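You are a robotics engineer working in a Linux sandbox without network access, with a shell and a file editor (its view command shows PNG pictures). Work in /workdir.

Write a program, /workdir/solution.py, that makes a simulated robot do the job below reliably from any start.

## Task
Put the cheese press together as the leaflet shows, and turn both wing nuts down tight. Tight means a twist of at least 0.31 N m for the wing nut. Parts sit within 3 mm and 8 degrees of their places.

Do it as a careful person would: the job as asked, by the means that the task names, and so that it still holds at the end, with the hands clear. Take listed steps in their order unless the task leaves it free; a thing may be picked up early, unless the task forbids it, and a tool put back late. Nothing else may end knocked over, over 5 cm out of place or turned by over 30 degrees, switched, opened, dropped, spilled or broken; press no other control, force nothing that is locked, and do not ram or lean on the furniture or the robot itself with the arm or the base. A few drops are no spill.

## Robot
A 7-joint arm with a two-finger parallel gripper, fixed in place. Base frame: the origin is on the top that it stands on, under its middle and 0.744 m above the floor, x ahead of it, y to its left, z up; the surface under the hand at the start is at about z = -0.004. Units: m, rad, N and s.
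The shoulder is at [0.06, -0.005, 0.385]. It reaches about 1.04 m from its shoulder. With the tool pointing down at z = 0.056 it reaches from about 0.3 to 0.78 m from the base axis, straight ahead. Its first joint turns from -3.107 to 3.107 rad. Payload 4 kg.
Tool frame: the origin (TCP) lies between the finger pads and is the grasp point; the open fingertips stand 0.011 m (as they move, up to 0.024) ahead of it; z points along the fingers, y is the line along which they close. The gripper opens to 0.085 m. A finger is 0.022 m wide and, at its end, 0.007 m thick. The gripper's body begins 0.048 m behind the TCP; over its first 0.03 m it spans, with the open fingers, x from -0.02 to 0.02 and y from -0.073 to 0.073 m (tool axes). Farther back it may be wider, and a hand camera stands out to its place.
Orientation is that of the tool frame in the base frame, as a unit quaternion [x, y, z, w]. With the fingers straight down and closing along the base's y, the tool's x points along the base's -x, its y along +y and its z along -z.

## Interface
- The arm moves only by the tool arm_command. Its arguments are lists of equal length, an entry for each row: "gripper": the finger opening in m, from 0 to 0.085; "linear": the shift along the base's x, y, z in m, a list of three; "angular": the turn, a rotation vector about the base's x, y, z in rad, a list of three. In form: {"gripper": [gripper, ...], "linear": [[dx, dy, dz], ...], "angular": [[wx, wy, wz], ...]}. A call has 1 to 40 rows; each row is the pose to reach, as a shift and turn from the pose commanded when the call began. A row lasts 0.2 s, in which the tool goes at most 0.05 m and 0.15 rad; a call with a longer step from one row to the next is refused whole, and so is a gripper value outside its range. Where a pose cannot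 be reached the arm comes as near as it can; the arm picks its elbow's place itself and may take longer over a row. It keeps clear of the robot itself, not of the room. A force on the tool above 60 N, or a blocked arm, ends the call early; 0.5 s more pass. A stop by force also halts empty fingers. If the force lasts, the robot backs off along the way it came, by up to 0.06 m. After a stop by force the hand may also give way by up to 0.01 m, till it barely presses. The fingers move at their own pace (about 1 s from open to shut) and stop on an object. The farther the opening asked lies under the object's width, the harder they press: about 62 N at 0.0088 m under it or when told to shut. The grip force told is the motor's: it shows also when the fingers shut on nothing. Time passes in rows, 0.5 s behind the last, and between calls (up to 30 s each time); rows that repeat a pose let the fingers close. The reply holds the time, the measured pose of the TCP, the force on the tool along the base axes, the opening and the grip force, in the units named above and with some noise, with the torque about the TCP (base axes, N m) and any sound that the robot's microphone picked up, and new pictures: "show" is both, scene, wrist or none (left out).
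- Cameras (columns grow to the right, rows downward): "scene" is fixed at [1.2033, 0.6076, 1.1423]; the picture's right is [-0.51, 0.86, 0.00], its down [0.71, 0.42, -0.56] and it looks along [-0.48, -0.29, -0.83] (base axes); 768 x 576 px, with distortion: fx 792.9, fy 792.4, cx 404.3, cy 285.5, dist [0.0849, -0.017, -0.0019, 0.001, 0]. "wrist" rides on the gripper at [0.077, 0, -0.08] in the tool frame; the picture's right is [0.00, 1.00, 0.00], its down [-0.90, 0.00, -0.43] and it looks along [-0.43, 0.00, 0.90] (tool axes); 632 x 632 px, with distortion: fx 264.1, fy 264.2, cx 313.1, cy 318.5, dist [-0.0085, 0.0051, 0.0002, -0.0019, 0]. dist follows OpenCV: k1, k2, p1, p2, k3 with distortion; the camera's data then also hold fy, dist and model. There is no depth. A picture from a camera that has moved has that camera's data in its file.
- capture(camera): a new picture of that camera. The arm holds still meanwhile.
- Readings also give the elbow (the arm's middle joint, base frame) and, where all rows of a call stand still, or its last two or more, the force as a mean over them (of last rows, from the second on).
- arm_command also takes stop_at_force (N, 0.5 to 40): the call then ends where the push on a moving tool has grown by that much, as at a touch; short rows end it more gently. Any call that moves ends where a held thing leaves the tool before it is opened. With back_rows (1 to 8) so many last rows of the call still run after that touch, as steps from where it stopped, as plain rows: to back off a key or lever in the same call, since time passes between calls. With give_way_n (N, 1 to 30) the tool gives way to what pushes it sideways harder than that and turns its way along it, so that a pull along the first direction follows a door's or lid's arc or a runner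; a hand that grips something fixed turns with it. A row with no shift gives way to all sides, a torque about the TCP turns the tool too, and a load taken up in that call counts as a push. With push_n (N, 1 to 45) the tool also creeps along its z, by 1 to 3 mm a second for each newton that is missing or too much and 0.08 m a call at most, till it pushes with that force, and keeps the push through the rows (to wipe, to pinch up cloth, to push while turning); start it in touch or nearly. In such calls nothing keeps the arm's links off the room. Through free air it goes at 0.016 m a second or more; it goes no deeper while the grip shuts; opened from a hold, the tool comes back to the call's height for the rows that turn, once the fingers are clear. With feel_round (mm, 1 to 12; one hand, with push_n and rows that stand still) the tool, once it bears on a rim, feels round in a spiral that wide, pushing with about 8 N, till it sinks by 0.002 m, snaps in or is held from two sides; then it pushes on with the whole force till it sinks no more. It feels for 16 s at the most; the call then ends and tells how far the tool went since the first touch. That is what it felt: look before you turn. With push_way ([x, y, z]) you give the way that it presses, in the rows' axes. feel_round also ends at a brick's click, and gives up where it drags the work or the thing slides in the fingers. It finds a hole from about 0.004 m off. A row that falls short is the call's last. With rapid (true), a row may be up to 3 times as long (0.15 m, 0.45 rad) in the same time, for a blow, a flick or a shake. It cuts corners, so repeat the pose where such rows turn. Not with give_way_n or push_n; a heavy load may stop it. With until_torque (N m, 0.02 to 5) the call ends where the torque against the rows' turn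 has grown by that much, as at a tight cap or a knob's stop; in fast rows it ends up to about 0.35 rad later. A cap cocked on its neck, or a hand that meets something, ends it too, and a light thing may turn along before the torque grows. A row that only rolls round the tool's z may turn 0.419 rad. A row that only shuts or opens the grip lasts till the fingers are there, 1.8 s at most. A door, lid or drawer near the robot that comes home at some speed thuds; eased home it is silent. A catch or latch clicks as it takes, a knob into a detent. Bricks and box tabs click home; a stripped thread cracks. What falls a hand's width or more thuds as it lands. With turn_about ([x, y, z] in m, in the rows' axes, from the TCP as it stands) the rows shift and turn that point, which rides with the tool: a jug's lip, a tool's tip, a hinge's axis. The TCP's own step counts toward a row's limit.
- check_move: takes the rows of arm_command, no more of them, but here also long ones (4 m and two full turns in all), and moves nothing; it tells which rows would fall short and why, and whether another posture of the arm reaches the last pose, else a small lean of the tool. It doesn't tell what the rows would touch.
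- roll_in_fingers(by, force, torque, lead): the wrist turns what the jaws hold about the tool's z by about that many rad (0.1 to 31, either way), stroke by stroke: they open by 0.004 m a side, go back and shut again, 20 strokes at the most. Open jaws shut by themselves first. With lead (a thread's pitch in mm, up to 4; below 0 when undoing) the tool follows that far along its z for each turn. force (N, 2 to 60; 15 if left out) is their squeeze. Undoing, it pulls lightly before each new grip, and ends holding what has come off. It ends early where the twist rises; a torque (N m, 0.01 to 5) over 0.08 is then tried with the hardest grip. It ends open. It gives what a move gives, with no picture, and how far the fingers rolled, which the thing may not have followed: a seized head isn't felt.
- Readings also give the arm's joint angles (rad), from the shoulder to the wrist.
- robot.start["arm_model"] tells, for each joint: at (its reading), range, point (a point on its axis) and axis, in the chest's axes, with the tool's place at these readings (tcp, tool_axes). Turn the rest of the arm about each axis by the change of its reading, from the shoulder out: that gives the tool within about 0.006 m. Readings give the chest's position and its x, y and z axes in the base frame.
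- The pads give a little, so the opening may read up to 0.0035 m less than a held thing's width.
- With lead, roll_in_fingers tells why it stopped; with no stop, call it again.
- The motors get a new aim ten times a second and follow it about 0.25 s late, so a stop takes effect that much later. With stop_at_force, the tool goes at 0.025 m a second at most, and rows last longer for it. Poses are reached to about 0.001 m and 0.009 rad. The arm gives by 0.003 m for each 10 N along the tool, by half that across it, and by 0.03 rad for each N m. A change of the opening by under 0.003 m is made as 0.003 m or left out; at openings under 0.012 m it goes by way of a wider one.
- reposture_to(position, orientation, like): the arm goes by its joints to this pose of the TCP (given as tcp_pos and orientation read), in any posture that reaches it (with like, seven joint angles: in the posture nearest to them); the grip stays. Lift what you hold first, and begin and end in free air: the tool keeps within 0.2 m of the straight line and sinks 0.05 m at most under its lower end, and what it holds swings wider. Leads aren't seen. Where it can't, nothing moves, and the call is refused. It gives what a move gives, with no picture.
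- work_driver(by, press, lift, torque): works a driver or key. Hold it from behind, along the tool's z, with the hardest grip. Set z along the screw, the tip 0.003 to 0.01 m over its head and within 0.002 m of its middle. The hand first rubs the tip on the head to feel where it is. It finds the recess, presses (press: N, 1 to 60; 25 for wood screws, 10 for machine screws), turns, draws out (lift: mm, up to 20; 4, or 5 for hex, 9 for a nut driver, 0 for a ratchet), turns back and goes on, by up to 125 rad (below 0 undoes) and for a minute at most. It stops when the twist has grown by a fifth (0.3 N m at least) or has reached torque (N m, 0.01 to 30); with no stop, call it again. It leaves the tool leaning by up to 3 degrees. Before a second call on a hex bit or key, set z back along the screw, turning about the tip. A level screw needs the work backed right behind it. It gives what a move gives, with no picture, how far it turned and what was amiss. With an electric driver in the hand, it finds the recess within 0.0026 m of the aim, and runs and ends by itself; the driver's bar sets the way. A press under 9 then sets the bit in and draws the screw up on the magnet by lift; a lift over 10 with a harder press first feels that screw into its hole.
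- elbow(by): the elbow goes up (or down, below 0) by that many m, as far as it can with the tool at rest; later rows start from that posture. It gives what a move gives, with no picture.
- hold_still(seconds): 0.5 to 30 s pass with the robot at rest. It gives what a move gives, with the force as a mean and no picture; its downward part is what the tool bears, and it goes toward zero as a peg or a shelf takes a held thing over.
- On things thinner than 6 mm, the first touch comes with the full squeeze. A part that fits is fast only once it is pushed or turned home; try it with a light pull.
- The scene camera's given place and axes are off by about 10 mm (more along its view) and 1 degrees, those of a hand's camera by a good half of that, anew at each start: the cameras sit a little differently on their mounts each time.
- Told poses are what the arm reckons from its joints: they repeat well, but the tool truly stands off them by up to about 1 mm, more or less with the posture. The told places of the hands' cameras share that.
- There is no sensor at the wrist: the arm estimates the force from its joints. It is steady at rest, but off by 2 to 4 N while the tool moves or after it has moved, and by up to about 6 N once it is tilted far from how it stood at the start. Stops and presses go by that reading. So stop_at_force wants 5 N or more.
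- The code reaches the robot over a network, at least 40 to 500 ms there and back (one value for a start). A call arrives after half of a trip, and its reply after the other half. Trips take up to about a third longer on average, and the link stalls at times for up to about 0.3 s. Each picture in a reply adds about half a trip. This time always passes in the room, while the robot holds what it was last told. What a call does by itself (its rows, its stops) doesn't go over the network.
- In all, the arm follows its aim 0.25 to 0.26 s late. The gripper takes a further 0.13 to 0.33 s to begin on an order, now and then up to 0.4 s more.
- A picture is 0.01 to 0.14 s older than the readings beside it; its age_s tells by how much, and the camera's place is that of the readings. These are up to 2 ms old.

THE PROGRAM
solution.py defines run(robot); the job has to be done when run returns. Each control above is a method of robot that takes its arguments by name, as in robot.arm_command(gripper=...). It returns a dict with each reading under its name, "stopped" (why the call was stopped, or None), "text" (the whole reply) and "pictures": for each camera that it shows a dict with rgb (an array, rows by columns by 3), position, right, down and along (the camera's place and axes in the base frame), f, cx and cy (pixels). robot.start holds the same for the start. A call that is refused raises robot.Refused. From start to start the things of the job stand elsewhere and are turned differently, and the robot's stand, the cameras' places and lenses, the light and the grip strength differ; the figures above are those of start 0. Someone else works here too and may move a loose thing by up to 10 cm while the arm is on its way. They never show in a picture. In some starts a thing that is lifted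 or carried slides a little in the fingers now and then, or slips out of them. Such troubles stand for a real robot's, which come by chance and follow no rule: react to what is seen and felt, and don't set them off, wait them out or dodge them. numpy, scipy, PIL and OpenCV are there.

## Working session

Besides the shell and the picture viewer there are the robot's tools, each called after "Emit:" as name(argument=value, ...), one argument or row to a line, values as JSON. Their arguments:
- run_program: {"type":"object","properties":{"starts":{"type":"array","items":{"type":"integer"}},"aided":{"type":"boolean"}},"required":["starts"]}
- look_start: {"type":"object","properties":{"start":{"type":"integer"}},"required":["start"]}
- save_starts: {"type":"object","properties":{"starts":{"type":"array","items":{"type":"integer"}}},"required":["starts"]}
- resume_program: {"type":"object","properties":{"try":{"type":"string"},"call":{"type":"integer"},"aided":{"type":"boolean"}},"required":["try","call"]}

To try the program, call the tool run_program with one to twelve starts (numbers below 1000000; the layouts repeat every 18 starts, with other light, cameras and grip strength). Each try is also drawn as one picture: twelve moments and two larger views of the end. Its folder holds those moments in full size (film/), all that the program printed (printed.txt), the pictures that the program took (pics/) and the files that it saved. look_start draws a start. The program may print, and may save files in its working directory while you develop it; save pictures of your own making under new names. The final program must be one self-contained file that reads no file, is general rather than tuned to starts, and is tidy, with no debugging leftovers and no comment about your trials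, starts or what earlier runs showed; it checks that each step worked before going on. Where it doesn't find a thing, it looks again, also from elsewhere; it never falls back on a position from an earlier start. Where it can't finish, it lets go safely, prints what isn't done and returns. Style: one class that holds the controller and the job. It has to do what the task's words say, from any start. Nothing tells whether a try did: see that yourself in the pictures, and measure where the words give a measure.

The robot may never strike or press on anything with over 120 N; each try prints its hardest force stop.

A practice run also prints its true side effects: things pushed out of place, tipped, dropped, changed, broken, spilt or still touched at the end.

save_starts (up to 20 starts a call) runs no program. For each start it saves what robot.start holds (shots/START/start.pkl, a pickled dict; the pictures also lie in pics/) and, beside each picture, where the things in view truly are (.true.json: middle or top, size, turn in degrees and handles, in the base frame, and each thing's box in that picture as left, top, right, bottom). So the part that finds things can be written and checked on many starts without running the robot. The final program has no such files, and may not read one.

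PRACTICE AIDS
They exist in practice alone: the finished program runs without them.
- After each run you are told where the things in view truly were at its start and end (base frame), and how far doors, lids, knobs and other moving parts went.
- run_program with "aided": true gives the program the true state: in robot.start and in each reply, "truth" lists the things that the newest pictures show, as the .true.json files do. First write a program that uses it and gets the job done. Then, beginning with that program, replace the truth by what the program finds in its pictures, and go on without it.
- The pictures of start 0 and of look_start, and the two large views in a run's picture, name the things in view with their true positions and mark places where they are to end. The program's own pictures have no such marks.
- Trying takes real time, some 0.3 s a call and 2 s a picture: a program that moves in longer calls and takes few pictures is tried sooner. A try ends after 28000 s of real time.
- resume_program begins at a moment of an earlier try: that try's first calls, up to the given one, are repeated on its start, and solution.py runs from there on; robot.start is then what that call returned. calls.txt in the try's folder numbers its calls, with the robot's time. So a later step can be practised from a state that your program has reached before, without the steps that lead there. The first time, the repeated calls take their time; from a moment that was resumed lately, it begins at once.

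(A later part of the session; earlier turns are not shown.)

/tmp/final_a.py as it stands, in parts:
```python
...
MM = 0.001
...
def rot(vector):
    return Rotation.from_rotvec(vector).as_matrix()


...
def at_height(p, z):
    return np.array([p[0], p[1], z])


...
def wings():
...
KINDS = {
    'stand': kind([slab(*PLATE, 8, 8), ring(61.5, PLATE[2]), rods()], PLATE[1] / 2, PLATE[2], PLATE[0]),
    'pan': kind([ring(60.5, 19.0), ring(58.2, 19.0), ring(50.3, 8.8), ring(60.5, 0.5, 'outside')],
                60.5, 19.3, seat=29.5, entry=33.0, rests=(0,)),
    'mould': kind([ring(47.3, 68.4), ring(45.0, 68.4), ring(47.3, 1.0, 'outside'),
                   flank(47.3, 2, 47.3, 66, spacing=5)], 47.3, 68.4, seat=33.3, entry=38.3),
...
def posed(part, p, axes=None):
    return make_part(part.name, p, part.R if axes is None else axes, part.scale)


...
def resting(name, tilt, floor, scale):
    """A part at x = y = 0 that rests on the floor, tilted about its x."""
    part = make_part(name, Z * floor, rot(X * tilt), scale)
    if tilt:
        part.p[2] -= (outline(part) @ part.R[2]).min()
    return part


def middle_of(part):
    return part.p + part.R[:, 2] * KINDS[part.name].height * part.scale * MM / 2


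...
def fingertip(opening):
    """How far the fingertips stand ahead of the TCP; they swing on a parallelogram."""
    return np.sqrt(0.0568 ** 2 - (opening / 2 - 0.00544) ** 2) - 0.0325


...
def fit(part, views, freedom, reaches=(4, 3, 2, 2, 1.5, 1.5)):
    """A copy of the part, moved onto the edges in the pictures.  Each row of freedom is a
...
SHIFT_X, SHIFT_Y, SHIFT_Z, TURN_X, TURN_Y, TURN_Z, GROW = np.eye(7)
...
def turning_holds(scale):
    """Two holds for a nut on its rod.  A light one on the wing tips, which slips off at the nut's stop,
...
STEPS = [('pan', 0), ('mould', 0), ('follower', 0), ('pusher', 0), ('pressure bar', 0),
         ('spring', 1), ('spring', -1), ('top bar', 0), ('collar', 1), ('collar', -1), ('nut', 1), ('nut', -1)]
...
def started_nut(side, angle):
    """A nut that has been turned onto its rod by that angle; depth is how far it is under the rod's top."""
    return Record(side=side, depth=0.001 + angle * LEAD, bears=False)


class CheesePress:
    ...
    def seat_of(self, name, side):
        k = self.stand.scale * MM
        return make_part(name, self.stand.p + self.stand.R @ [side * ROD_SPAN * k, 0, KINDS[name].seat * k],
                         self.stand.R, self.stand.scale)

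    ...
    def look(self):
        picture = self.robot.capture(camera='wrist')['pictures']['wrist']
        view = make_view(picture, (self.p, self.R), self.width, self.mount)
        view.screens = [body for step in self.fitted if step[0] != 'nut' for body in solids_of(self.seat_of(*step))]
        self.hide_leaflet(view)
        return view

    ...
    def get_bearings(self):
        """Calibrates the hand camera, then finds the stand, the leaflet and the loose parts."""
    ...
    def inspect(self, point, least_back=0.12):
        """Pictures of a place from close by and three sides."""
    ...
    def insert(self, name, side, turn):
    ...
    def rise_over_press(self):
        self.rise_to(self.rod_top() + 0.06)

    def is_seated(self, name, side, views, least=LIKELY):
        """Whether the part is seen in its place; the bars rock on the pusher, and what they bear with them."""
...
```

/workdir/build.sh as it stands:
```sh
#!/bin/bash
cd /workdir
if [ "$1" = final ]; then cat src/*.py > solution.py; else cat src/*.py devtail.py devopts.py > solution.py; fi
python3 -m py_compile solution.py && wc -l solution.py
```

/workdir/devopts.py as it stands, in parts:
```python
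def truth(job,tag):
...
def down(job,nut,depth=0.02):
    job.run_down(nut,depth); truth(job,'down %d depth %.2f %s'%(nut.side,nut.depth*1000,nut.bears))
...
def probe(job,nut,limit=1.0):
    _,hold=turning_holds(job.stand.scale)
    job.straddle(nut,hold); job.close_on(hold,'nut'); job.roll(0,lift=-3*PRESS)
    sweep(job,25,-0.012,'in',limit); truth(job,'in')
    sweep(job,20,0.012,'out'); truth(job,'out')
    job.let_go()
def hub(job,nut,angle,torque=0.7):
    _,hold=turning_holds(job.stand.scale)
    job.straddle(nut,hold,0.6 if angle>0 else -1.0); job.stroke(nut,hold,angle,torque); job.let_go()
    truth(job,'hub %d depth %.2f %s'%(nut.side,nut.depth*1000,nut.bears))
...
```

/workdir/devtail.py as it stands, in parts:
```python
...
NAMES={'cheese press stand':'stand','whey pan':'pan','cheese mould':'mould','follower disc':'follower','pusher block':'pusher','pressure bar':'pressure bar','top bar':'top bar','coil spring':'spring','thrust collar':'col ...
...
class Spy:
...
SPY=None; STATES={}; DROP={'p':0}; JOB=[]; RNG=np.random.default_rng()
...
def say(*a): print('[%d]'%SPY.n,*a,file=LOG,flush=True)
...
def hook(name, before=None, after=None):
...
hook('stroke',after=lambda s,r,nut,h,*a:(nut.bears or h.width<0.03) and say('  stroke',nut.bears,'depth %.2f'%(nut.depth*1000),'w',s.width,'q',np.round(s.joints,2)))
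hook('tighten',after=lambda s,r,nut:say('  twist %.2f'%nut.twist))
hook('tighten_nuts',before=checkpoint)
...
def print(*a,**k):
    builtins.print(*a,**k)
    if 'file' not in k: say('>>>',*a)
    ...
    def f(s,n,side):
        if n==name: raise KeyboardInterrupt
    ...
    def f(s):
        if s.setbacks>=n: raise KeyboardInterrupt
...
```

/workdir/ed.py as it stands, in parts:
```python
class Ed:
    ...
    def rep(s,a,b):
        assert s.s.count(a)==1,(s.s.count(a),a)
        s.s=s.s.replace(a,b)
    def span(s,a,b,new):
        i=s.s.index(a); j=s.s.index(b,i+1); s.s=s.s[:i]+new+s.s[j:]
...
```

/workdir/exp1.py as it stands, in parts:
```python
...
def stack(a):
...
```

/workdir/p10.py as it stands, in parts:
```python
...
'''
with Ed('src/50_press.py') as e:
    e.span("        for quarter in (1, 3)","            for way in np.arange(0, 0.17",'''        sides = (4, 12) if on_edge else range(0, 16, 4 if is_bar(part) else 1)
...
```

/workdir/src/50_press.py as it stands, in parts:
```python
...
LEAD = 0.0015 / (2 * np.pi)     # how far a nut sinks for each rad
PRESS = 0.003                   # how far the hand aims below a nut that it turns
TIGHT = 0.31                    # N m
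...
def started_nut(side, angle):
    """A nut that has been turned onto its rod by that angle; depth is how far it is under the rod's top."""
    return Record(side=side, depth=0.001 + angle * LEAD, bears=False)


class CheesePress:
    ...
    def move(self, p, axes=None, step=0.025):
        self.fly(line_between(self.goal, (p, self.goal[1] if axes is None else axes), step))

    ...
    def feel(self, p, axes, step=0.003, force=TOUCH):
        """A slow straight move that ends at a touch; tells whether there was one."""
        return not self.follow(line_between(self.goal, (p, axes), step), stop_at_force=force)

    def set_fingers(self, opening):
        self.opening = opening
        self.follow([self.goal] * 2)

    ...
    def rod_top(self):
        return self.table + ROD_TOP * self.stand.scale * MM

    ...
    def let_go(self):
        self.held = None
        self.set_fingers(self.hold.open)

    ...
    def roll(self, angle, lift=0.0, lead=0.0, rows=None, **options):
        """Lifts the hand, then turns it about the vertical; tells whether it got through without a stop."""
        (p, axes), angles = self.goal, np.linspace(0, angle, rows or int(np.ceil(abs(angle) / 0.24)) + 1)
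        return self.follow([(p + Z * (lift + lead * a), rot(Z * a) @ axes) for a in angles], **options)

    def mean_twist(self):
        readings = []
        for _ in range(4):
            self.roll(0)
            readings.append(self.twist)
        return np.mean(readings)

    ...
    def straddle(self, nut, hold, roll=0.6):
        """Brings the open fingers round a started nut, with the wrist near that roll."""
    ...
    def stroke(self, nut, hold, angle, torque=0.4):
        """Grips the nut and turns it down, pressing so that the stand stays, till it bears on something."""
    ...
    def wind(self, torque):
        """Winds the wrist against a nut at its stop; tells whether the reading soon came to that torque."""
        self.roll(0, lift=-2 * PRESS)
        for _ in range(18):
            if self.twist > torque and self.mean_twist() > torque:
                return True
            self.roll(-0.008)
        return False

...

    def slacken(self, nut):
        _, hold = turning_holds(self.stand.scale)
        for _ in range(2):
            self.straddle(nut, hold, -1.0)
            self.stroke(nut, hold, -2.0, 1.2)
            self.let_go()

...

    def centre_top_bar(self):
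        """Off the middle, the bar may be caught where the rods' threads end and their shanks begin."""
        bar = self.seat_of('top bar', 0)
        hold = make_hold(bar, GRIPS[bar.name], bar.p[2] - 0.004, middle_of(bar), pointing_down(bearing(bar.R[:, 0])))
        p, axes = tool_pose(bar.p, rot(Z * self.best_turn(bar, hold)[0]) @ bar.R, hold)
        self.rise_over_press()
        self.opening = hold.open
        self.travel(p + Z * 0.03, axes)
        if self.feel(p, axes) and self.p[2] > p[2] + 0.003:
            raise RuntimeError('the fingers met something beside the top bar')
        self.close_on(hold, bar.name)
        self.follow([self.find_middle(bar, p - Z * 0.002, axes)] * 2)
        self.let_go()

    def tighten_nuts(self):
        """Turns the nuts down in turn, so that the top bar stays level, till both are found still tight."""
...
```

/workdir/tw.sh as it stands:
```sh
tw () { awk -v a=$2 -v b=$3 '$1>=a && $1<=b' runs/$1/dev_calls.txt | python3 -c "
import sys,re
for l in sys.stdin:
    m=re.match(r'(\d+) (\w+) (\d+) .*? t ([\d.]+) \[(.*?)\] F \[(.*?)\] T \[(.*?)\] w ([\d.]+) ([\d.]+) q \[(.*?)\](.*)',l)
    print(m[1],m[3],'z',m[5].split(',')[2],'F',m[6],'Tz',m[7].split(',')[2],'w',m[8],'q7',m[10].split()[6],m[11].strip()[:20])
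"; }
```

```bash
cd /workdir; for r in 028_start7 030_start13 035_start48; do echo "#### $r"; grep -n "def started_nut" -A4 runs/$r/solution.py | grep -v '"""'; grep -n "depth=" runs/$r/solution.py;  grep -n "def run_down" -A14 runs/$r/solution.py; grep -n "def tighten_nuts" -A16 runs/$r/solution.py; done | cut -c1-150
```

```text
#### 028_start7
1284:            nut = self.nuts.setdefault(side, Record(depth=0.001))
1310:                self.nuts[side] = Record(depth=0.001 + angle * LEAD)
1356:    def run_down(self, nut, depth):
1357-        """Turns a started nut down by half turns, till it is that deep or comes to a stop."""
1358-        hold, _ = turning_holds(self.stand.scale)
1359-        self.straddle(nut, hold)
1360-        while nut.depth < depth:
1361-            p, axes = self.stroke_start(nut, hold)
1362-            self.roll(roll_of(p, axes) - roll_of(*self.goal), lift=p[2] - self.goal[0][2])
1363-            stopped = self.stroke(nut, hold, roll_of(p, axes) + np.pi / 2, 0.24)
1364-            self.set_fingers(hold.open)
1365-            if stopped:
1366-                return
1367-
1368-    def tighten(self, nut):
1369-        """Turns the nut on till it bears well over the twist that is asked for."""
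1370-        _, hold = turning_holds(self.stand.scale)
1384:    def tighten_nuts(self):
1385-        """Turns the nuts down in turn, so that the top bar stays level, till one is still tight after the other."""
1386-        first, second = self.nuts[-1], self.nuts[1]
1387-        way = self.rod_top() - self.seat_of('nut', 1).p[2]
1388-        self.run_down(first, way)
1389-        for nut in (second, first):
1390-            self.run_down(nut, way + 0.004)
1391-            self.tighten(nut)
1392-        for nut in (second, first) * 2:
1393-            depth = nut.depth
1394-            self.tighten(nut)
1395-            if nut.depth - depth < 0.6 * LEAD:
1396-                self.rise_over_press()
1397-                return
1398-        raise RuntimeError("the nuts don't stay tight")
1399-
1400-    # ----- the steps -----
#### 030_start13
1352:            nut = self.nuts.setdefault(side, Record(side=side, depth=0.001))
1378:                self.nuts[side] = Record(side=side, depth=0.001 + angle * LEAD)
1429:    def run_down(self, nut, depth):
1430-        """Turns a started nut down by half turns, till it is that deep or comes to a stop."""
1431-        hold, _ = turning_holds(self.stand.scale)
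1432-        self.straddle(nut, hold)
1433-        while nut.depth < depth:
1434-            p, axes = self.stroke_start(nut, hold)
1435-            self.roll(roll_of(p, axes) - roll_of(*self.goal), lift=p[2] - self.goal[0][2])
1436-            stopped = self.stroke(nut, hold, roll_of(p, axes) + np.pi / 2, 0.24)
1437-            self.set_fingers(hold.open)
1438-            if stopped:
1439-                return
1440-
1441-    def tighten(self, nut):
1442-        """Turns the nut on till it bears well over the twist that is asked for."""
1443-        _, hold = turning_holds(self.stand.scale)
1457:    def tighten_nuts(self):
1458-        """Turns the nuts down in turn, so that the top bar stays level, till one is still tight after the other."""
1459-        first, second = self.nuts[-1], self.nuts[1]
1460-        way = self.rod_top() - self.seat_of('nut', 1).p[2]
1461-        self.run_down(first, way + 0.001)
1462-        for nut in (second, first):
1463-            self.run_down(nut, way + 0.004)
1464-            self.tighten(nut)
1465-        for nut in (second, first) * 2:
1466-            depth = nut.depth
1467-            self.tighten(nut)
1468-            if nut.depth - depth < 0.6 * LEAD:
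1469-                self.rise_over_press()
1470-                return
1471-        raise RuntimeError("the nuts don't stay tight")
1472-
1473-    # ----- the steps -----
#### 035_start48
1501:            nut = self.nuts.setdefault(side, Record(side=side, depth=0.001))
1533:                self.nuts[side] = Record(side=side, depth=0.001 + angle * LEAD)
1584:    def run_down(self, nut, depth):
1585-        """Turns a started nut down by half turns, till it is that deep or comes to a stop."""
1586-        hold, _ = turning_holds(self.stand.scale)
1587-        self.straddle(nut, hold)
1588-        while nut.depth < depth:
1589-            p, axes = self.stroke_start(nut, hold)
1590-            self.roll(roll_of(p, axes) - roll_of(*self.goal), lift=p[2] - self.goal[0][2])
1591-            stopped = self.stroke(nut, hold, roll_of(p, axes) + np.pi / 2)
1592-            self.set_fingers(hold.open)
1593-            if stopped:
1594-                return
1595-
1596-    def tighten(self, nut):
1597-        """Turns the nut on till it bears well over the twist that is asked for."""
1598-        _, hold = turning_holds(self.stand.scale)
1614:    def tighten_nuts(self):
1615-        """Turns the nuts down in turn, so that the top bar stays level, till one is still tight after the other."""
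1616-        first, second = self.nuts[-1], self.nuts[1]
1617-        way = self.rod_top() - self.seat_of('nut', 1).p[2]
1618-        self.run_down(first, way + 0.001)
1619-        for nut in (second, first):
1620-            self.run_down(nut, way + 0.004)
1621-            self.tighten(nut)
1622-        for nut in (second, first) * 2:
1623-            depth = nut.depth
1624-            self.tighten(nut)
1625-            if nut.depth - depth < 0.6 * LEAD:
1626-                self.rise_over_press()
1627-                return
1628-        raise RuntimeError("the nuts don't stay tight")
1629-
1630-    # ----- the steps -----
```

```bash
cd /workdir && grep -n "def find_stand" -A22 src/45_find.py; grep -n "^SURE\|^LIKELY\|^PLAIN\|^CLEAR\|^ON_TABLE\|^SHIFT_X" src/*.py; for r in runs/043_* runs/038_*; do echo -n "$r "; grep -o "table [-0-9.]* scale [0-9.]*" $r/log.txt | tr '\n' ' '; python3 - $r <<'E'
import pickle,sys,types
sys.path.insert(0,'/workdir')
s=pickle.load(open(sys.argv[1]+'/states.pkl','rb'))
for k in sorted(s):
    st=pickle.loads(s[k])
    if len(st['nuts'])==2:
        print({a:round(n.depth*1000,2) for a,n in st['nuts'].items()}); break
else: print()
E
done
```

```text
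50:def find_stand(views, centre, half):
51-    """The stand, which also tells the table's height and the size of all parts."""
52-    chart = make_map(views, centre, half, 0.004)
53-    guesses = [guess for table, scale in itertools.product((-0.01, 0.005), (0.94, 0.98, 1.02, 1.06))
54-               for guess in candidates(chart, resting('stand', 0, table, scale), np.arange(0, np.pi, 0.035), 1)]
55-    freedom = [SHIFT_X, SHIFT_Y, SHIFT_Z, TURN_Z, GROW]
56-    return likeliest(fit(guess, views, freedom, (5, 4, 3, 3, 2, 2, 1.5, 1.5, 1.5)) for guess in guesses)
57-
58-
59-def is_taken(part, bodies):
60-    """Whether the part would stand in or right above one of the solids."""
61-    spec, middle = KINDS[part.name], middle_of(part)
62-    column = np.linspace(at_height(middle, part.p[2] + 0.001), middle - Z * 0.001, 3)
63-    return any(distance(body, column).min() < min(0.7 * spec.radius * MM, 0.012) for body in bodies)
64-
65-
66-def sightings(model, chart, has_room):
67-    """Where parts may lie that rest like the model."""
68-    spec, found = KINDS[model.name], []
69-    step = chart.step / (0.5 * max(spec.length, spec.height, 2 * spec.radius) * MM)
70-    turns = np.arange(0, np.pi if is_upright(model) else 2 * np.pi, step) if has_heading(model) else [0]
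71-    for sector in np.array_split(turns, min(len(turns), 6)):
72-        guesses = filter(has_room, candidates(chart, model, sector, 40))
src/30_vision.py:252:SHIFT_X, SHIFT_Y, SHIFT_Z, TURN_X, TURN_Y, TURN_Z, GROW = np.eye(7)
src/30_vision.py:253:ON_TABLE = [SHIFT_X, SHIFT_Y, TURN_Z]
src/45_find.py:7:LIKELY = 0.3        # edge support at which a part is worth a closer look
src/45_find.py:8:PLAIN = 0.37        # at which it is taken as seen where it is expected
src/45_find.py:9:SURE = 0.42         # at which it is taken as seen anywhere
src/45_find.py:10:CLEAR = {'collar': 0.52, 'nut': 0.44}     # at which a small one is taken as seen although none is missing
runs/043_start108 table -0.0035 scale 0.993 {1: np.float64(2.02), -1: np.float64(1.97)}
runs/043_start109 table -0.0045 scale 1.045 {1: np.float64(1.96), -1: np.float64(1.99)}
runs/043_start110 table -0.0025 scale 0.976 {1: np.float64(1.97), -1: np.float64(1.98)}
runs/043_start111 table -0.0075 scale 1.031 {1: np.float64(1.96), -1: np.float64(1.99)}
runs/043_start112 table -0.0030 scale 1.022 {1: np.float64(2.0), -1: 1.0}
runs/043_start113 table -0.0048 scale 0.976 {1: np.float64(2.01), -1: np.float64(1.97)}
runs/043_start114 table -0.0087 scale 1.013 {1: np.float64(1.96), -1: np.float64(1.97)}
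runs/043_start115 table -0.0051 scale 1.050 {1: np.float64(2.01), -1: np.float64(1.98)}
runs/038_start100 table -0.0021 scale 0.999 {1: np.float64(2.01), -1: np.float64(2.01)}
runs/038_start101 table 0.0005 scale 1.006 {1: np.float64(1.96), -1: np.float64(1.97)}
runs/038_start102 table -0.0012 scale 1.048 {1: np.float64(1.96), -1: np.float64(2.0)}
runs/038_start103 table -0.0013 scale 1.043 
runs/038_start104 table -0.0055 scale 1.001 {1: np.float64(1.96), -1: np.float64(2.0)}
runs/038_start105 table -0.0002 scale 0.972 {1: np.float64(1.97), -1: np.float64(2.01)}
runs/038_start106 table -0.0088 scale 0.979 {1: np.float64(1.99), -1: np.float64(1.98)}
runs/038_start107 table -0.0009 scale 1.002 {1: np.float64(1.98), -1: np.float64(2.01)}
```

```bash
cd /workdir && cat >> devnuts.py <<'E'
def rebuild(job,depth=0.00198):
    global find_stand
    st=[o for o in job.robot.capture(camera='scene')['truth'] if NAMES[o['name']]=='stand'][0]
    def find_stand(views,*a):
        g=resting('stand',0,st['foot_top_z'][0],max(st['size'][:2])/0.237)
        g=posed(g,at_height(np.array(st['centre']),g.p[2]),rot(Z*np.radians(st['yaw']%180)))
        return fit(g,views,[SHIFT_X,SHIFT_Y,SHIFT_Z,TURN_Z,GROW],(3,2,2,1.5,1.5,1.5))
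    job.update=lambda *a:None
    job.get_bearings(); del job.update
    job.fitted=list(STEPS)
    for side in (1,-1):
        job.nuts[side]=started_nut(side,0); job.nuts[side].depth=depth
        job.is_seated('nut',side,job.inspect(middle_of(job.seat_of('nut',side))))
def steps(job,nut,depth):
    nut.bears=False
    while nut.depth<depth-0.0001 and not nut.bears: down(job,nut,min(depth,nut.depth+0.00075))
E
cat devnuts.py > devopts.py; cat >> devopts.py <<'E'
SURE=0.3
def main(job):
    rebuild(job)
    a,b=job.nuts[-1],job.nuts[1]
    truth(job,'start')
    down(job,a,0.0060); down(job,b,0.0060)
    job.look(); print('checkpoint',SPY.n)
    down(job,a,0.00705)
    steps(job,b,0.0105)
    for _ in range(4):
        hub(job,b,0.8,0.4)
        if b.bears: probe(job,b); break
    steps(job,a,0.0105)
    probe(job,a)
    job.rise_over_press()
E
./build.sh
```

```text
1996 solution.py
```

Emit:
resume_program(
  try="046_start123",
  call=495,
  aided=true,
)

```text
start 123: the program crashed; ended at 1121 s after 5 calls; force stops 0; side effects: none; picture: runs/051_start123/film.png
truly, at the start (base frame, m): cheese press stand middle [0.39, 0.065, 0.097], turned -179.0 degrees; whey pan middle [0.591, 0.097, 0.008], turned -180.0 degrees; cheese mould middle [0.596, -0.041, 0.032], turned 2.0 degrees; follower disc middle [0.711, -0.003, 0.024], turned -179.0 degrees; pusher block middle [0.689, 0.097, 0.04], turned -179.0 degrees; pressure bar middle [0.828, 0.096, 0.007], turned -85.0 degrees; top bar middle [0.72, -0.123, 0.004], turned -3.0 degrees; coil spring middle [0.738, 0.165, 0.018], turned 43.0 degrees; thrust collar middle [0.682, 0.15, 0.003], turned -65.0 degrees; coil spring middle [0.779, -0.004, 0.018], turned -101.0 degrees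; thrust collar middle [0.591, 0.097, 0.007], turned 90.0 degrees; wing nut middle [0.763, 0.088, 0.006], turned 168.0 degrees; wing nut middle [0.7, 0.057, 0.01], turned -179.0 degrees
truly, at the end (base frame, m): cheese press stand middle [0.39, 0.065, 0.097], turned -179.0 degrees; whey pan middle [0.389, 0.065, 0.037], turned 167.0 degrees; cheese mould middle [0.39, 0.065, 0.065], turned 19.0 degrees; follower disc middle [0.39, 0.065, 0.059], turned -132.0 degrees; pusher block middle [0.39, 0.065, 0.084], turned -132.0 degrees; pressure bar middle [0.39, 0.065, 0.125], turned -179.0 degrees; top bar middle [0.39, 0.065, 0.174], turned 1.0 degrees; coil spring middle [0.478, 0.067, 0.151], turned 44.0 degrees; thrust collar middle [0.302, 0.063, 0.183], turned -78.0 degrees; coil spring middle [0.302, 0.063, 0.151], turned 169.0 degrees; thrust collar middle [0.478, 0.067, 0.183], turned 92.0 degrees; wing nut middle [0.302, 0.063, 0.204], turned -166.0 degrees; wing nut middle [0.477, 0.067, 0.204], turned 8.0 degrees; cheese press leaflet middle [0.392, -0.232, 0.123], turned 174.0 degrees
Traceback (most recent call last):
  File "solution.py", line 1916, in run
    try: main(job)
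         ~~~~^^^^^
  File "solution.py", line 1984, in main
    rebuild(job)
    ~~~~~~~^^^^^
  File "solution.py", line 1974, in rebuild
    job.get_bearings(); del job.update
    ~~~~~~~~~~~~~~~~^^
  File "solution.py", line 1870, in g
    r=f(self,*a,**k)
  File "solution.py", line 1173, in get_bearings
    views.append(self.look())
                 ~~~~~~~~~^^
  File "solution.py", line 1871, in g
    if after: after(self,r,*a,**k)
              ~~~~~^^^^^^^^^^^^^^^
  File "solution.py", line 1879, in keep
    cv2.imwrite('v%04d.png'%SPY.n,v.rgb[:,:,::-1]); checkpoint(s)
                                                    ~~~~~~~~~~^^^
  File "solution.py", line 1876, in checkpoint
    STATES[SPY.n]=pickle.dumps(state(s))
                  ~~~~~~~~~~~~^^^^^^^^^^
AttributeError: Can't get local object 'rebuild.<locals>.<lambda>'
```

```bash
cd /workdir && for f in devnuts.py devopts.py; do sed -i 's/    job.update=lambda \*a:None/    CheesePress.update=lambda *a:None/; s/job.get_bearings(); del job.update/job.get_bearings()/' $f; done; ./build.sh
```

```text
1996 solution.py
```

Emit:
resume_program(
  try="046_start123",
  call=495,
  aided=true,
)

```text
start 123: the program ran to its end; ended at 1730 s after 251 calls; force stops 0; side effects: none; picture: runs/052_start123/film.png
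truly, at the start (base frame, m): cheese press stand middle [0.39, 0.065, 0.097], turned -179.0 degrees; whey pan middle [0.591, 0.097, 0.008], turned -180.0 degrees; cheese mould middle [0.596, -0.041, 0.032], turned 2.0 degrees; follower disc middle [0.711, -0.003, 0.024], turned -179.0 degrees; pusher block middle [0.689, 0.097, 0.04], turned -179.0 degrees; pressure bar middle [0.828, 0.096, 0.007], turned -85.0 degrees; top bar middle [0.72, -0.123, 0.004], turned -3.0 degrees; coil spring middle [0.738, 0.165, 0.018], turned 43.0 degrees; thrust collar middle [0.682, 0.15, 0.003], turned -65.0 degrees; coil spring middle [0.779, -0.004, 0.018], turned -101.0 degrees; thrust collar middle [0.591, 0.097, 0.007], turned 90.0 degrees; wing nut middle [0.763, 0.088, 0.006], turned 168.0 degrees; wing nut middle [0.7, 0.057, 0.01], turned -179.0 degrees
truly, at the end (base frame, m): cheese press stand middle [0.39, 0.065, 0.097], turned -179.0 degrees; whey pan middle [0.39, 0.066, 0.037], turned 167.0 degrees; cheese mould middle [0.39, 0.065, 0.065], turned 19.0 degrees; follower disc middle [0.39, 0.065, 0.059], turned -132.0 degrees; pusher block middle [0.39, 0.065, 0.084], turned -132.0 degrees; pressure bar middle [0.39, 0.065, 0.125], turned -178.0 degrees; top bar middle [0.391, 0.065, 0.174], turned 2.0 degrees; coil spring middle [0.478, 0.067, 0.151], turned 45.0 degrees; thrust collar middle [0.303, 0.063, 0.184], turned -78.0 degrees; coil spring middle [0.303, 0.062, 0.152], turned 170.0 degrees; thrust collar middle [0.478, 0.068, 0.183], turned 93.0 degrees; wing nut middle [0.303, 0.063, 0.199], turned -79.0 degrees; wing nut middle [0.478, 0.067, 0.198], turned -21.0 degrees; cheese press leaflet middle [0.392, -0.232, 0.123], turned 174.0 degrees
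t 204.0 y8
down -1 depth 6.00 False sta 97.0 y-179|pus 84.3|pre 124.7 (-0.2 -0.1)|spr 151.3|spr 151.3|top 174.3 (0.8 -0.1)|col 183.0|col 183.0|nut 201.0 y-52|nut 204.0 y8
down 1 depth 6.00 False sta 97.0 y-179|pus 84.3|pre 124.7 (-0.0 0.2)|spr 151.3|spr 151.3|top 174.3 (1.0 0.2)|col 183.0|col 183.0|nut 201.0 y-52|nut 200.0 y124
checkpoint 105
down -1 depth 6.61 True sta 97.0 y-179|pus 84.3|pre 124.7 (-0.3 0.3)|spr 151.3|spr 151.3|top 174.3 (0.7 0.3)|col 183.0|col 183.0|nut 200.0 y161|nut 200.0 y124
down 1 depth 6.75 False sta 97.0 y-179|pus 84.3|pre 124.7 (-0.4 0.2)|spr 151.3|spr 151.3|top 174.3 (0.6 0.2)|col 183.0|col 183.0|nut 200.0 y161|nut 199.0 y-56
down 1 depth 7.34 True sta 97.0 y-179|pus 84.3|pre 124.7 (-0.4 0.2)|spr 151.3|spr 151.3|top 174.3 (0.6 0.2)|col 183.0|col 183.0|nut 200.0 y161|nut 199.0 y162
hub 1 depth 7.53 False sta 97.0 y-179|pus 84.3|pre 124.7 (-0.4 0.2)|spr 151.3|spr 151.3|top 174.3 (0.6 0.2)|col 183.0|col 183.0|nut 200.0 y161|nut 198.7 y116
hub 1 depth 7.72 False sta 97.0 y-179|pus 84.3|pre 124.7 (-0.4 0.2)|spr 151.3|spr 151.3|top 174.3 (0.6 0.2)|col 183.0|col 183.0|nut 200.0 y161|nut 198.0 y71
hub 1 depth 7.91 False sta 97.0 y-179|pus 84.3|pre 124.7 (-0.4 0.2)|spr 151.7|spr 151.3|top 174.0 (0.6 0.2)|col 183.7|col 183.0|nut 200.0 y161|nut 198.0 y25
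hub 1 depth 8.10 False sta 97.0 y-179|pus 84.3|pre 125.0 (-0.4 0.2)|spr 151.7|spr 150.7|top 174.3 (0.6 0.2)|col 184.0|col 183.0|nut 200.0 y161|nut 198.0 y-21
down -1 depth 7.36 False sta 97.0 y-179|pus 84.3|pre 125.0 (-0.7 0.2)|spr 151.7|spr 150.7|top 174.3 (0.3 0.2)|col 184.0|col 183.0|nut 199.7 y-19|nut 198.0 y-21
down -1 depth 7.60 True sta 97.0 y-179|pus 84.3|pre 125.0 (-0.7 0.2)|spr 151.7|spr 150.7|top 174.3 (0.3 0.2)|col 184.0|col 183.0|nut 199.0 y-76|nut 198.0 y-21
in -6:0.00 -16:0.01 -31:-0.07 -42:-0.05 -54:0.00 -67:0.07 -80:0.04 -90:0.06 -105:0.02 -117:0.05 -127:0.02 -141:0.01 -152:0.00 -161:-0.03 -177:-0.01 -188:-0.05 -203:-0.02 -210:-0.03 -222:-0.01 -233:-0.07 -245:-0.06 -258:-0.13 -269:-0.06 -286:-0.08 -297:-0.07
in sta 97.0 y-179|pus 84.3|pre 125.0 (-0.7 0.2)|spr 151.7|spr 150.7|top 174.3 (0.3 0.2)|col 184.0|col 183.0|nut 199.0 y-93|nut 198.0 y-21
out 9:-0.17 21:-0.12 35:-0.10 42:-0.10 58:-0.13 66:-0.15 83:-0.21 92:-0.21 102:-0.19 114:-0.16 130:-0.13 140:-0.11 155:-0.08 163:-0.07 178:-0.07 188:-0.01 202:-0.04 210:-0.11 225:-0.11 240:-0.15
out sta 97.0 y-179|pus 84.3|pre 125.0 (-0.7 0.2)|spr 151.7|spr 150.7|top 174.3 (0.3 0.2)|col 184.0|col 183.0|nut 199.0 y-79|nut 198.0 y-21
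```

```bash
cd /workdir && python3 - <<'E'
import glob,cv2,numpy as np,json
d='runs/046_start118'
caps=[int(l.split()[0]) for l in open(d+'/calls.txt') if 'capture' in l]
pics=sorted(glob.glob(d+'/pics/*_wrist.png'),key=lambda f:int(f.split('/')[-1].split('_')[0]))[1:]
print(len(caps),len(pics))
sel=[(c,p) for c,p in zip(caps,pics) if 500<c<769]
ims=[]
for c,p in sel:
    im=cv2.imread(p); j=json.load(open(p[:-3]+'json'))
    # top view at bar height
    P=np.array(j['position']);R=np.array([j['right'],j['down'],j['along']])
    xs,ys=np.meshgrid(np.linspace(0.26,0.56,400),np.linspace(0.17,-0.13,400))
    W=np.stack([xs,ys,np.full_like(xs,0.18)],-1)-P; C=W@R.T
    u=j['f']*C[...,0]/C[...,2]+j['cx']; v=j['f']*C[...,1]/C[...,2]+j['cy']
    u[C[...,2]<0]=-9
    t=cv2.remap(im,u.astype('f4'),v.astype('f4'),1); cv2.putText(t,str(c),(5,25),0,0.8,(0,255,255),2); ims.append(t)
print([c for c,_ in sel])
while len(ims)%4: ims.append(ims[0]*0)
cv2.imwrite('/tmp/m118.png',np.vstack([np.hstack(ims[i:i+4]) for i in range(0,len(ims),4)]))
E
grep -n "^WING" src/20_shapes.py; grep -n "def fingertip" -A6 src/*.py; grep -n "def upright_nut" -A10 src/45_find.py
```

```text
160 160
[501, 534, 577, 620, 631, 667, 704]
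14:WING = [(9.3, 2.8), (20.7, 8.8), (22.0, 17.0), (20.6, 21.8), (14.0, 22.7), (12.3, 21.0), (8.2, 12.0)]
src/30_vision.py:7:def fingertip(opening):
src/30_vision.py-8-    """How far the fingertips stand ahead of the TCP; they swing on a parallelogram."""
src/30_vision.py-9-    return np.sqrt(0.0568 ** 2 - (opening / 2 - 0.00544) ** 2) - 0.0325
src/30_vision.py-10-
src/30_vision.py-11-
src/30_vision.py-12-def told_pose(picture):
src/30_vision.py-13-    axes = np.array([picture['right'], picture['down'], picture['along']], float).T
36:def upright_nut(nut, views):
37-    """An upright nut near its known place, whichever way its wings point."""
38-    found = []
39-    for shift in [0] + round_about(0.0065, 6):
40-        rough = likeliest(fit(posed(nut, nut.p + shift, rot(Z * turn)), views, ON_TABLE, (10, 8, 6, 4, 3, 2, 1.5))
41-                          for turn in np.arange(0, np.pi, 0.15))
42-        guesses = [posed(rough, rough.p + nudge, rot(Z * turn) @ rough.R)
43-                   for nudge in round_about(0.002, 6) for turn in (-0.12, 0.12)]
44-        found += [fit(guess, views, ON_TABLE + [SHIFT_Z]) for guess in guesses + [rough]]
45-        if likeliest(found).score > SURE:
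46-            break
```

View /tmp/m118.png

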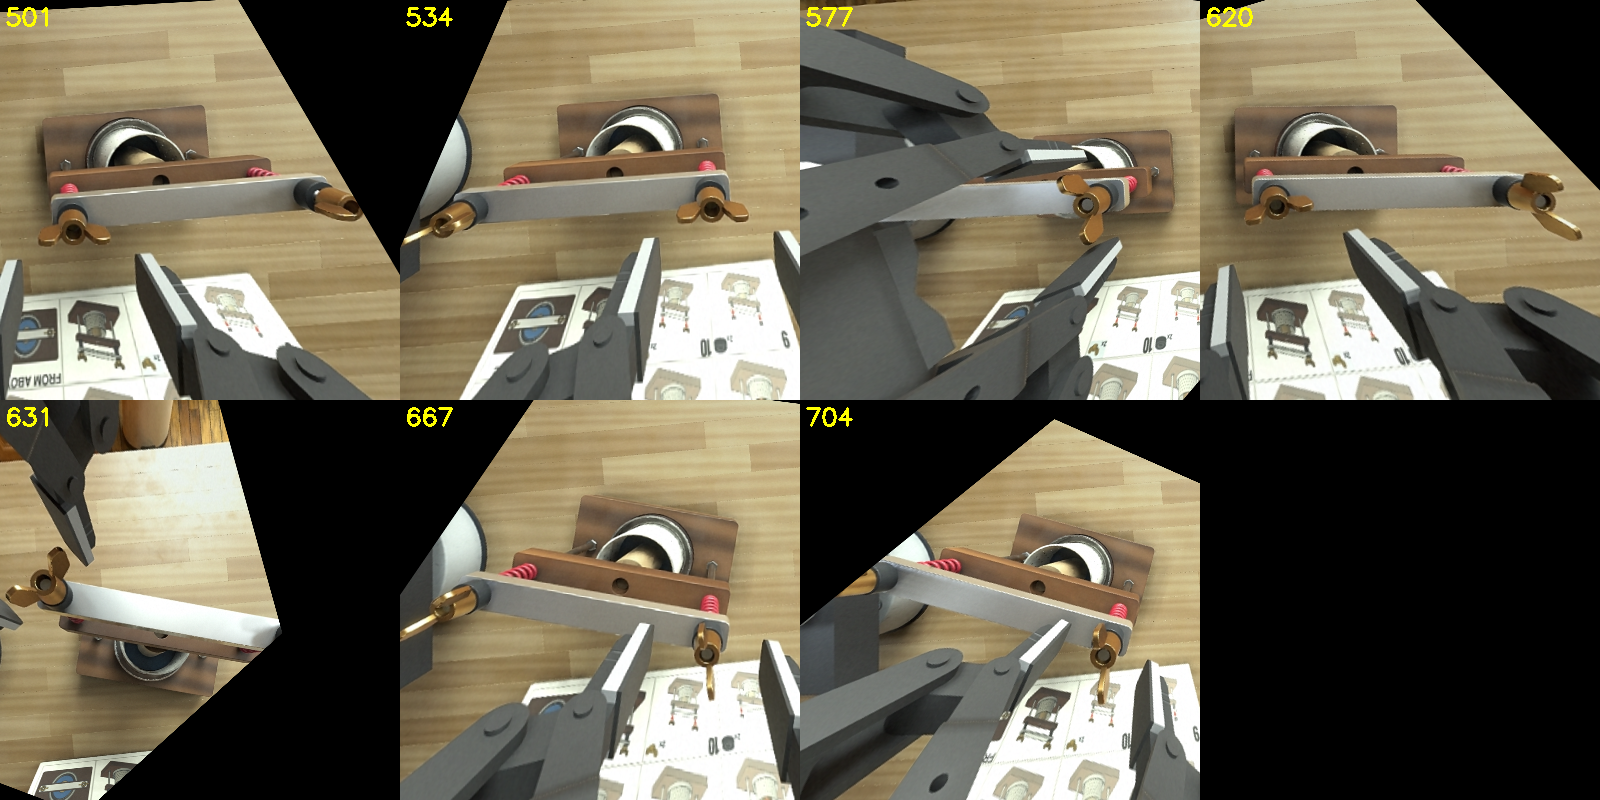

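```bash
cd /workdir && cp -r src /tmp/src_bak4 && . ./tw.sh; tw 049_start110 137 300 | awk '$2==40' | cut -c1-120 | head -14
PYTHONPATH=. python3 - <<'E'
from ed import Ed
with Ed('src/50_press.py') as e:
    e.rep('''    return Record(side=side, depth=0.001 + angle * LEAD, bears=False)''','''    return Record(side=side, depth=angle * LEAD, bears=False)''')
    e.rep('''        self.roll(0, lift=-2 * PRESS)
        for _ in range(18):''','''        self.roll(0, lift=-3.5 * PRESS)
        for _ in range(18):''')
    e.rep('''    def run_down(self, nut, depth):''','''    def gauge(self, nut):
        """Finds how deep the nut stands, by setting the fingertips on its wings."""
        hold, k = turning_holds(self.stand.scale)[0], self.stand.scale * MM
        self.straddle(nut, hold)
        (p, axes), opening = self.goal, 22 * k
        above = KINDS['nut'].height * k + fingertip(opening)
        self.move(at_height(p, nut.part.p[2] + above + 0.008))
        self.set_fingers(opening)
        self.feel(at_height(p, nut.part.p[2] + above - 0.008), axes, step=0.0015)
        self.roll(0, lift=-PRESS, rows=2)
        if abs(self.p[2] - above - nut.part.p[2]) > 0.005:
            raise RuntimeError("the nut's wings are not felt where they are seen")
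        nut.depth = self.rod_top() + above - self.p[2]
        self.move(self.p + Z * 0.005)
        self.set_fingers(hold.open)

    def run_down(self, nut, depth):''')
    e.span('''    def slacken(self, nut):''','''    def centre_top_bar(self):''','''    def slacken(self, nut, depth):
        """Turns the nut back till it is free, and no deeper than that."""
        _, hold = turning_holds(self.stand.scale)
        for _ in range(max(2, round((nut.depth - depth) / (2 * LEAD)))):
            self.straddle(nut, hold, -1.0)
            self.stroke(nut, hold, -2.0, 1.2)
            self.let_go()

    def tighten(self, nut, depth):
        """Turns the nut down to that depth, or till it bears well over the twist that is asked for.  A stop
        that yields hints at a caught top bar, and counts only once that has been centred again and again."""
        _, hold = turning_holds(self.stand.scale)
        soft_stops = 0
        for _ in range(12):
            if not nut.bears and nut.depth < depth - 0.0001:
                self.run_down(nut, depth)
            if not nut.bears:
                return
            self.straddle(nut, hold)
            idle = self.mean_twist()
            self.stroke(nut, hold, 0.8)
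            if not nut.bears:
                self.let_go()
                continue
            is_firm = self.wind(idle + 2 * TIGHT) or self.setbacks > 3
            nut.twist = self.mean_twist()
            self.let_go()
            nut.twist -= self.mean_twist()
            if is_firm and nut.twist > 1.4 * TIGHT:
                return
            soft_stops += not is_firm
            if soft_stops > 1:
                break
        raise RuntimeError("a nut doesn't come tight")

''')
    e.span('''    def tighten_nuts(self):''','''    # ----- the steps -----''','''    def tighten_nuts(self):
        """Turns the nuts down in step, so that the bars stay level, till both are found still tight."""
        nuts = [self.nuts[-1], self.nuts[1]]
        clear = self.rod_top() - self.seat_of('nut', 1).p[2] - 0.002
        for nut in nuts:
            self.gauge(nut)
            if nut.bears or nut.depth > clear + 0.0005:
                self.slacken(nut, clear)
            else:
                self.tighten(nut, clear)
        self.centre_top_bar()
        for half_turns, nut in enumerate(nuts * 5, 1):
            if not nut.bears:
                self.tighten(nut, clear + half_turns * np.pi * LEAD)
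        still_tight = 0
        for nut in nuts * 3:
            depth = nut.depth
            self.tighten(nut, depth + 0.002)
            still_tight = still_tight + 1 if clear < nut.depth < depth + 0.6 * LEAD else 0
            if still_tight == 2:
                self.rise_over_press()
                return
        raise RuntimeError("the nuts don't stay tight on their collars")

''')
E
cat ed.py | head -20; sed -n '/def straddle/,/def wind/p;/def centre_top_bar/,/def fit_part/p' src/50_press.py | grep -c .; grep -n "def centre_top_bar\|# ----- the steps" src/50_press.py
```

```text
151 40 z  0.2133 F -0.4, 5.1, 9.5 Tz  -0.18 w 0.0428 q7 -1.26 yaw -1096
155 40 z  0.2132 F -3.0, 5.1, 11.7 Tz  -0.07 w 0.0428 q7 -1.26 yaw -1098
159 40 z  0.2125 F -1.2, 6.8, 12.6 Tz  0.04 w 0.0428 q7 -1.25 yaw -1098
163 40 z  0.2054 F -0.6, -0.3, 1.6 Tz  0.03 w 0.0375 q7 -0.55 yaw -259 stopped in 
171 40 z  0.2112 F -1.5, 0.3, -0.1 Tz  0.11 w 0.0428 q7 -0.17 yaw 208 stopped in r
180 40 z  0.2102 F 0.0, -2.5, 10.9 Tz  0.05 w 0.0428 q7 1.27 yaw 2015
184 40 z  0.2114 F -1.3, 0.7, 0.7 Tz  -0.16 w 0.0428 q7 1.23 yaw 1998 stopped in 
188 40 z  0.2121 F -3.5, -3.6, 11.7 Tz  -0.05 w 0.0428 q7 1.24 yaw 2020
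192 40 z  0.2132 F -2.6, -2.5, 12.4 Tz  -0.22 w 0.0428 q7 1.21 yaw 2015
196 40 z  0.2137 F -3.0, -2.6, 13.6 Tz  0.11 w 0.0428 q7 1.19 yaw 2015
204 40 z  0.2135 F -3.7, -0.5, 12.7 Tz  0.01 w 0.0428 q7 -1.34 yaw -1116
208 40 z  0.2127 F -4.6, -0.6, 13.2 Tz  0.13 w 0.0428 q7 -1.33 yaw -1117
212 40 z  0.2119 F -3.2, -0.1, 11.8 Tz  -0.01 w 0.0428 q7 -1.33 yaw -1119
216 40 z  0.2114 F -3.0, -1.0, 13.2 Tz  0.07 w 0.0428 q7 -1.32 yaw -1117
class Ed:
    def __init__(s,f): s.f='/workdir/'+f; s.s=open(s.f).read()
    def rep(s,a,b):
        assert s.s.count(a)==1,(s.s.count(a),a)
        s.s=s.s.replace(a,b)
    def span(s,a,b,new):
        i=s.s.index(a); j=s.s.index(b,i+1); s.s=s.s[:i]+new+s.s[j:]
    def __enter__(s): return s
    def __exit__(s,t,*a):
        if t is None: open(s.f,'w').write(s.s)
72
725:    def centre_top_bar(self):
763:    # ----- the steps -----
```

```bash
cd /workdir && PYTHONPATH=. python3 - <<'E'
from ed import Ed
with Ed('src/50_press.py') as e:
    e.rep('''depth=angle * LEAD, bears=False)''','''depth=0.001 + angle * LEAD, bears=False)''')
    e.rep('''        clear = self.rod_top() - self.seat_of('nut', 1).p[2] - 0.002
''','''        clear = self.rod_top() - self.seat_of('nut', 1).p[2] - 0.001
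''')
    e.rep('''            if nut.bears or nut.depth > clear + 0.0005:
                self.slacken(nut, clear)
            else:
                self.tighten(nut, clear)
''','''            if nut.bears or nut.depth > clear:
                self.slacken(nut, clear)
''')
with Ed('devtail.py') as e:
    e.rep('''hook('tighten',after=lambda s,r,nut:say('  twist %.2f'%nut.twist))''','''hook('tighten',after=lambda s,r,nut,d:say('  nut',nut.side,'at %.2f'%(1000*(nut.depth-s.rod_top()+s.seat_of('nut',1).p[2])),'twist %.2f'%nut.twist if nut.bears else 'free'))
hook('gauge',before=lambda s,nut:say('  counted %.2f'%(nut.depth*1000)),after=lambda s,r,nut:say('  gauged',nut.side,'%.2f centre z %.2f'%(nut.depth*1000,1000*(s.rod_top()-nut.depth)+11.35*s.stand.scale)))
hook('wind',after=lambda s,r,t:say('  wind',r))''')
E
python3 - <<'E'
import pickle
s=pickle.load(open('/workdir/runs/052_start123/states.pkl','rb'))
print(sorted(s)[:30])
E
head -8 runs/052_start123/log.txt | cut -c1-200; grep capture runs/052_start123/calls.txt | awk '$1>495 && $1<560' | cut -d' ' -f1 | tr '\n' ' '; sed -n '/def gauge/,/def fit_part/p' src/50_press.py | grep -n "clear\|def "
```

```text
[5, 7, 9, 11, 13, 15, 17, 19, 21, 23, 25, 28, 30, 32, 34, 36, 38, 40, 42, 44, 47, 77, 105, 108, 122, 134, 146, 153, 160, 167]
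[32] mount [ 1.9  1.   5.9 -3.9  3.1 -6.3] table -0.0005 scale 0.972 stand [390.3  65.   15.6] yaw 1 tilt 0 sc 0.37 leaflet True scores []
[38]   seated True sc 0.59 [0.2 0.1 4.4] (err [ 0.8 -0.1 -4.7] yaw 8 tilt 0)
[44]   seated True sc 0.61 [-0.5  0.   4.9] (err [ 1.1  0.2 -4.7] yaw -166 tilt 0)
[45] >>> start sta 97.0 y-179|pus 84.3|pre 124.7 (-0.4 -0.1)|spr 151.3|spr 151.3|top 174.3 (-0.4 -0.1)|col 183.0|col 183.0|nut 204.3 y-166|nut 204.0 y8
[49]   straddle nut [302.5  62.8 203.1] yaw 13 tilt 0 sc 0.57 (err [ 0.5 -0.2 -0.9] yaw -166 tilt 0)
[74] >>> down -1 depth 6.00 False sta 97.0 y-179|pus 84.3|pre 124.7 (-0.2 -0.1)|spr 151.3|spr 151.3|top 174.3 (0.8 -0.1)|col 183.0|col 183.0|nut 201.0 y-52|nut 204.0 y8
[79]   straddle nut [477.8  67.3 203.5] yaw 8 tilt 0 sc 0.61 (err [-0.2  0.3 -0.5] yaw 8 tilt 0)
[104] >>> down 1 depth 6.00 False sta 97.0 y-179|pus 84.3|pre 124.7 (-0.0 0.2)|spr 151.3|spr 151.3|top 174.3 (1.0 0.2)|col 183.0|col 183.0|nut 201.0 y-52|nut 200.0 y124
496 500 502 504 506 508 510 512 514 516 518 520 523 525 527 529 531 533 535 537 539 540 542 1:    def gauge(self, nut):
17:    def run_down(self, nut, depth):
28:    def slacken(self, nut, depth):
36:    def tighten(self, nut, depth):
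63:    def centre_top_bar(self):
77:    def tighten_nuts(self):
80:        clear = self.rod_top() - self.seat_of('nut', 1).p[2] - 0.001
83:            if nut.bears or nut.depth > clear:
84:                self.slacken(nut, clear)
88:                self.tighten(nut, clear + half_turns * np.pi * LEAD)
93:            still_tight = still_tight + 1 if clear < nut.depth < depth + 0.6 * LEAD else 0
101:    def fit_part(self, name, side):
```

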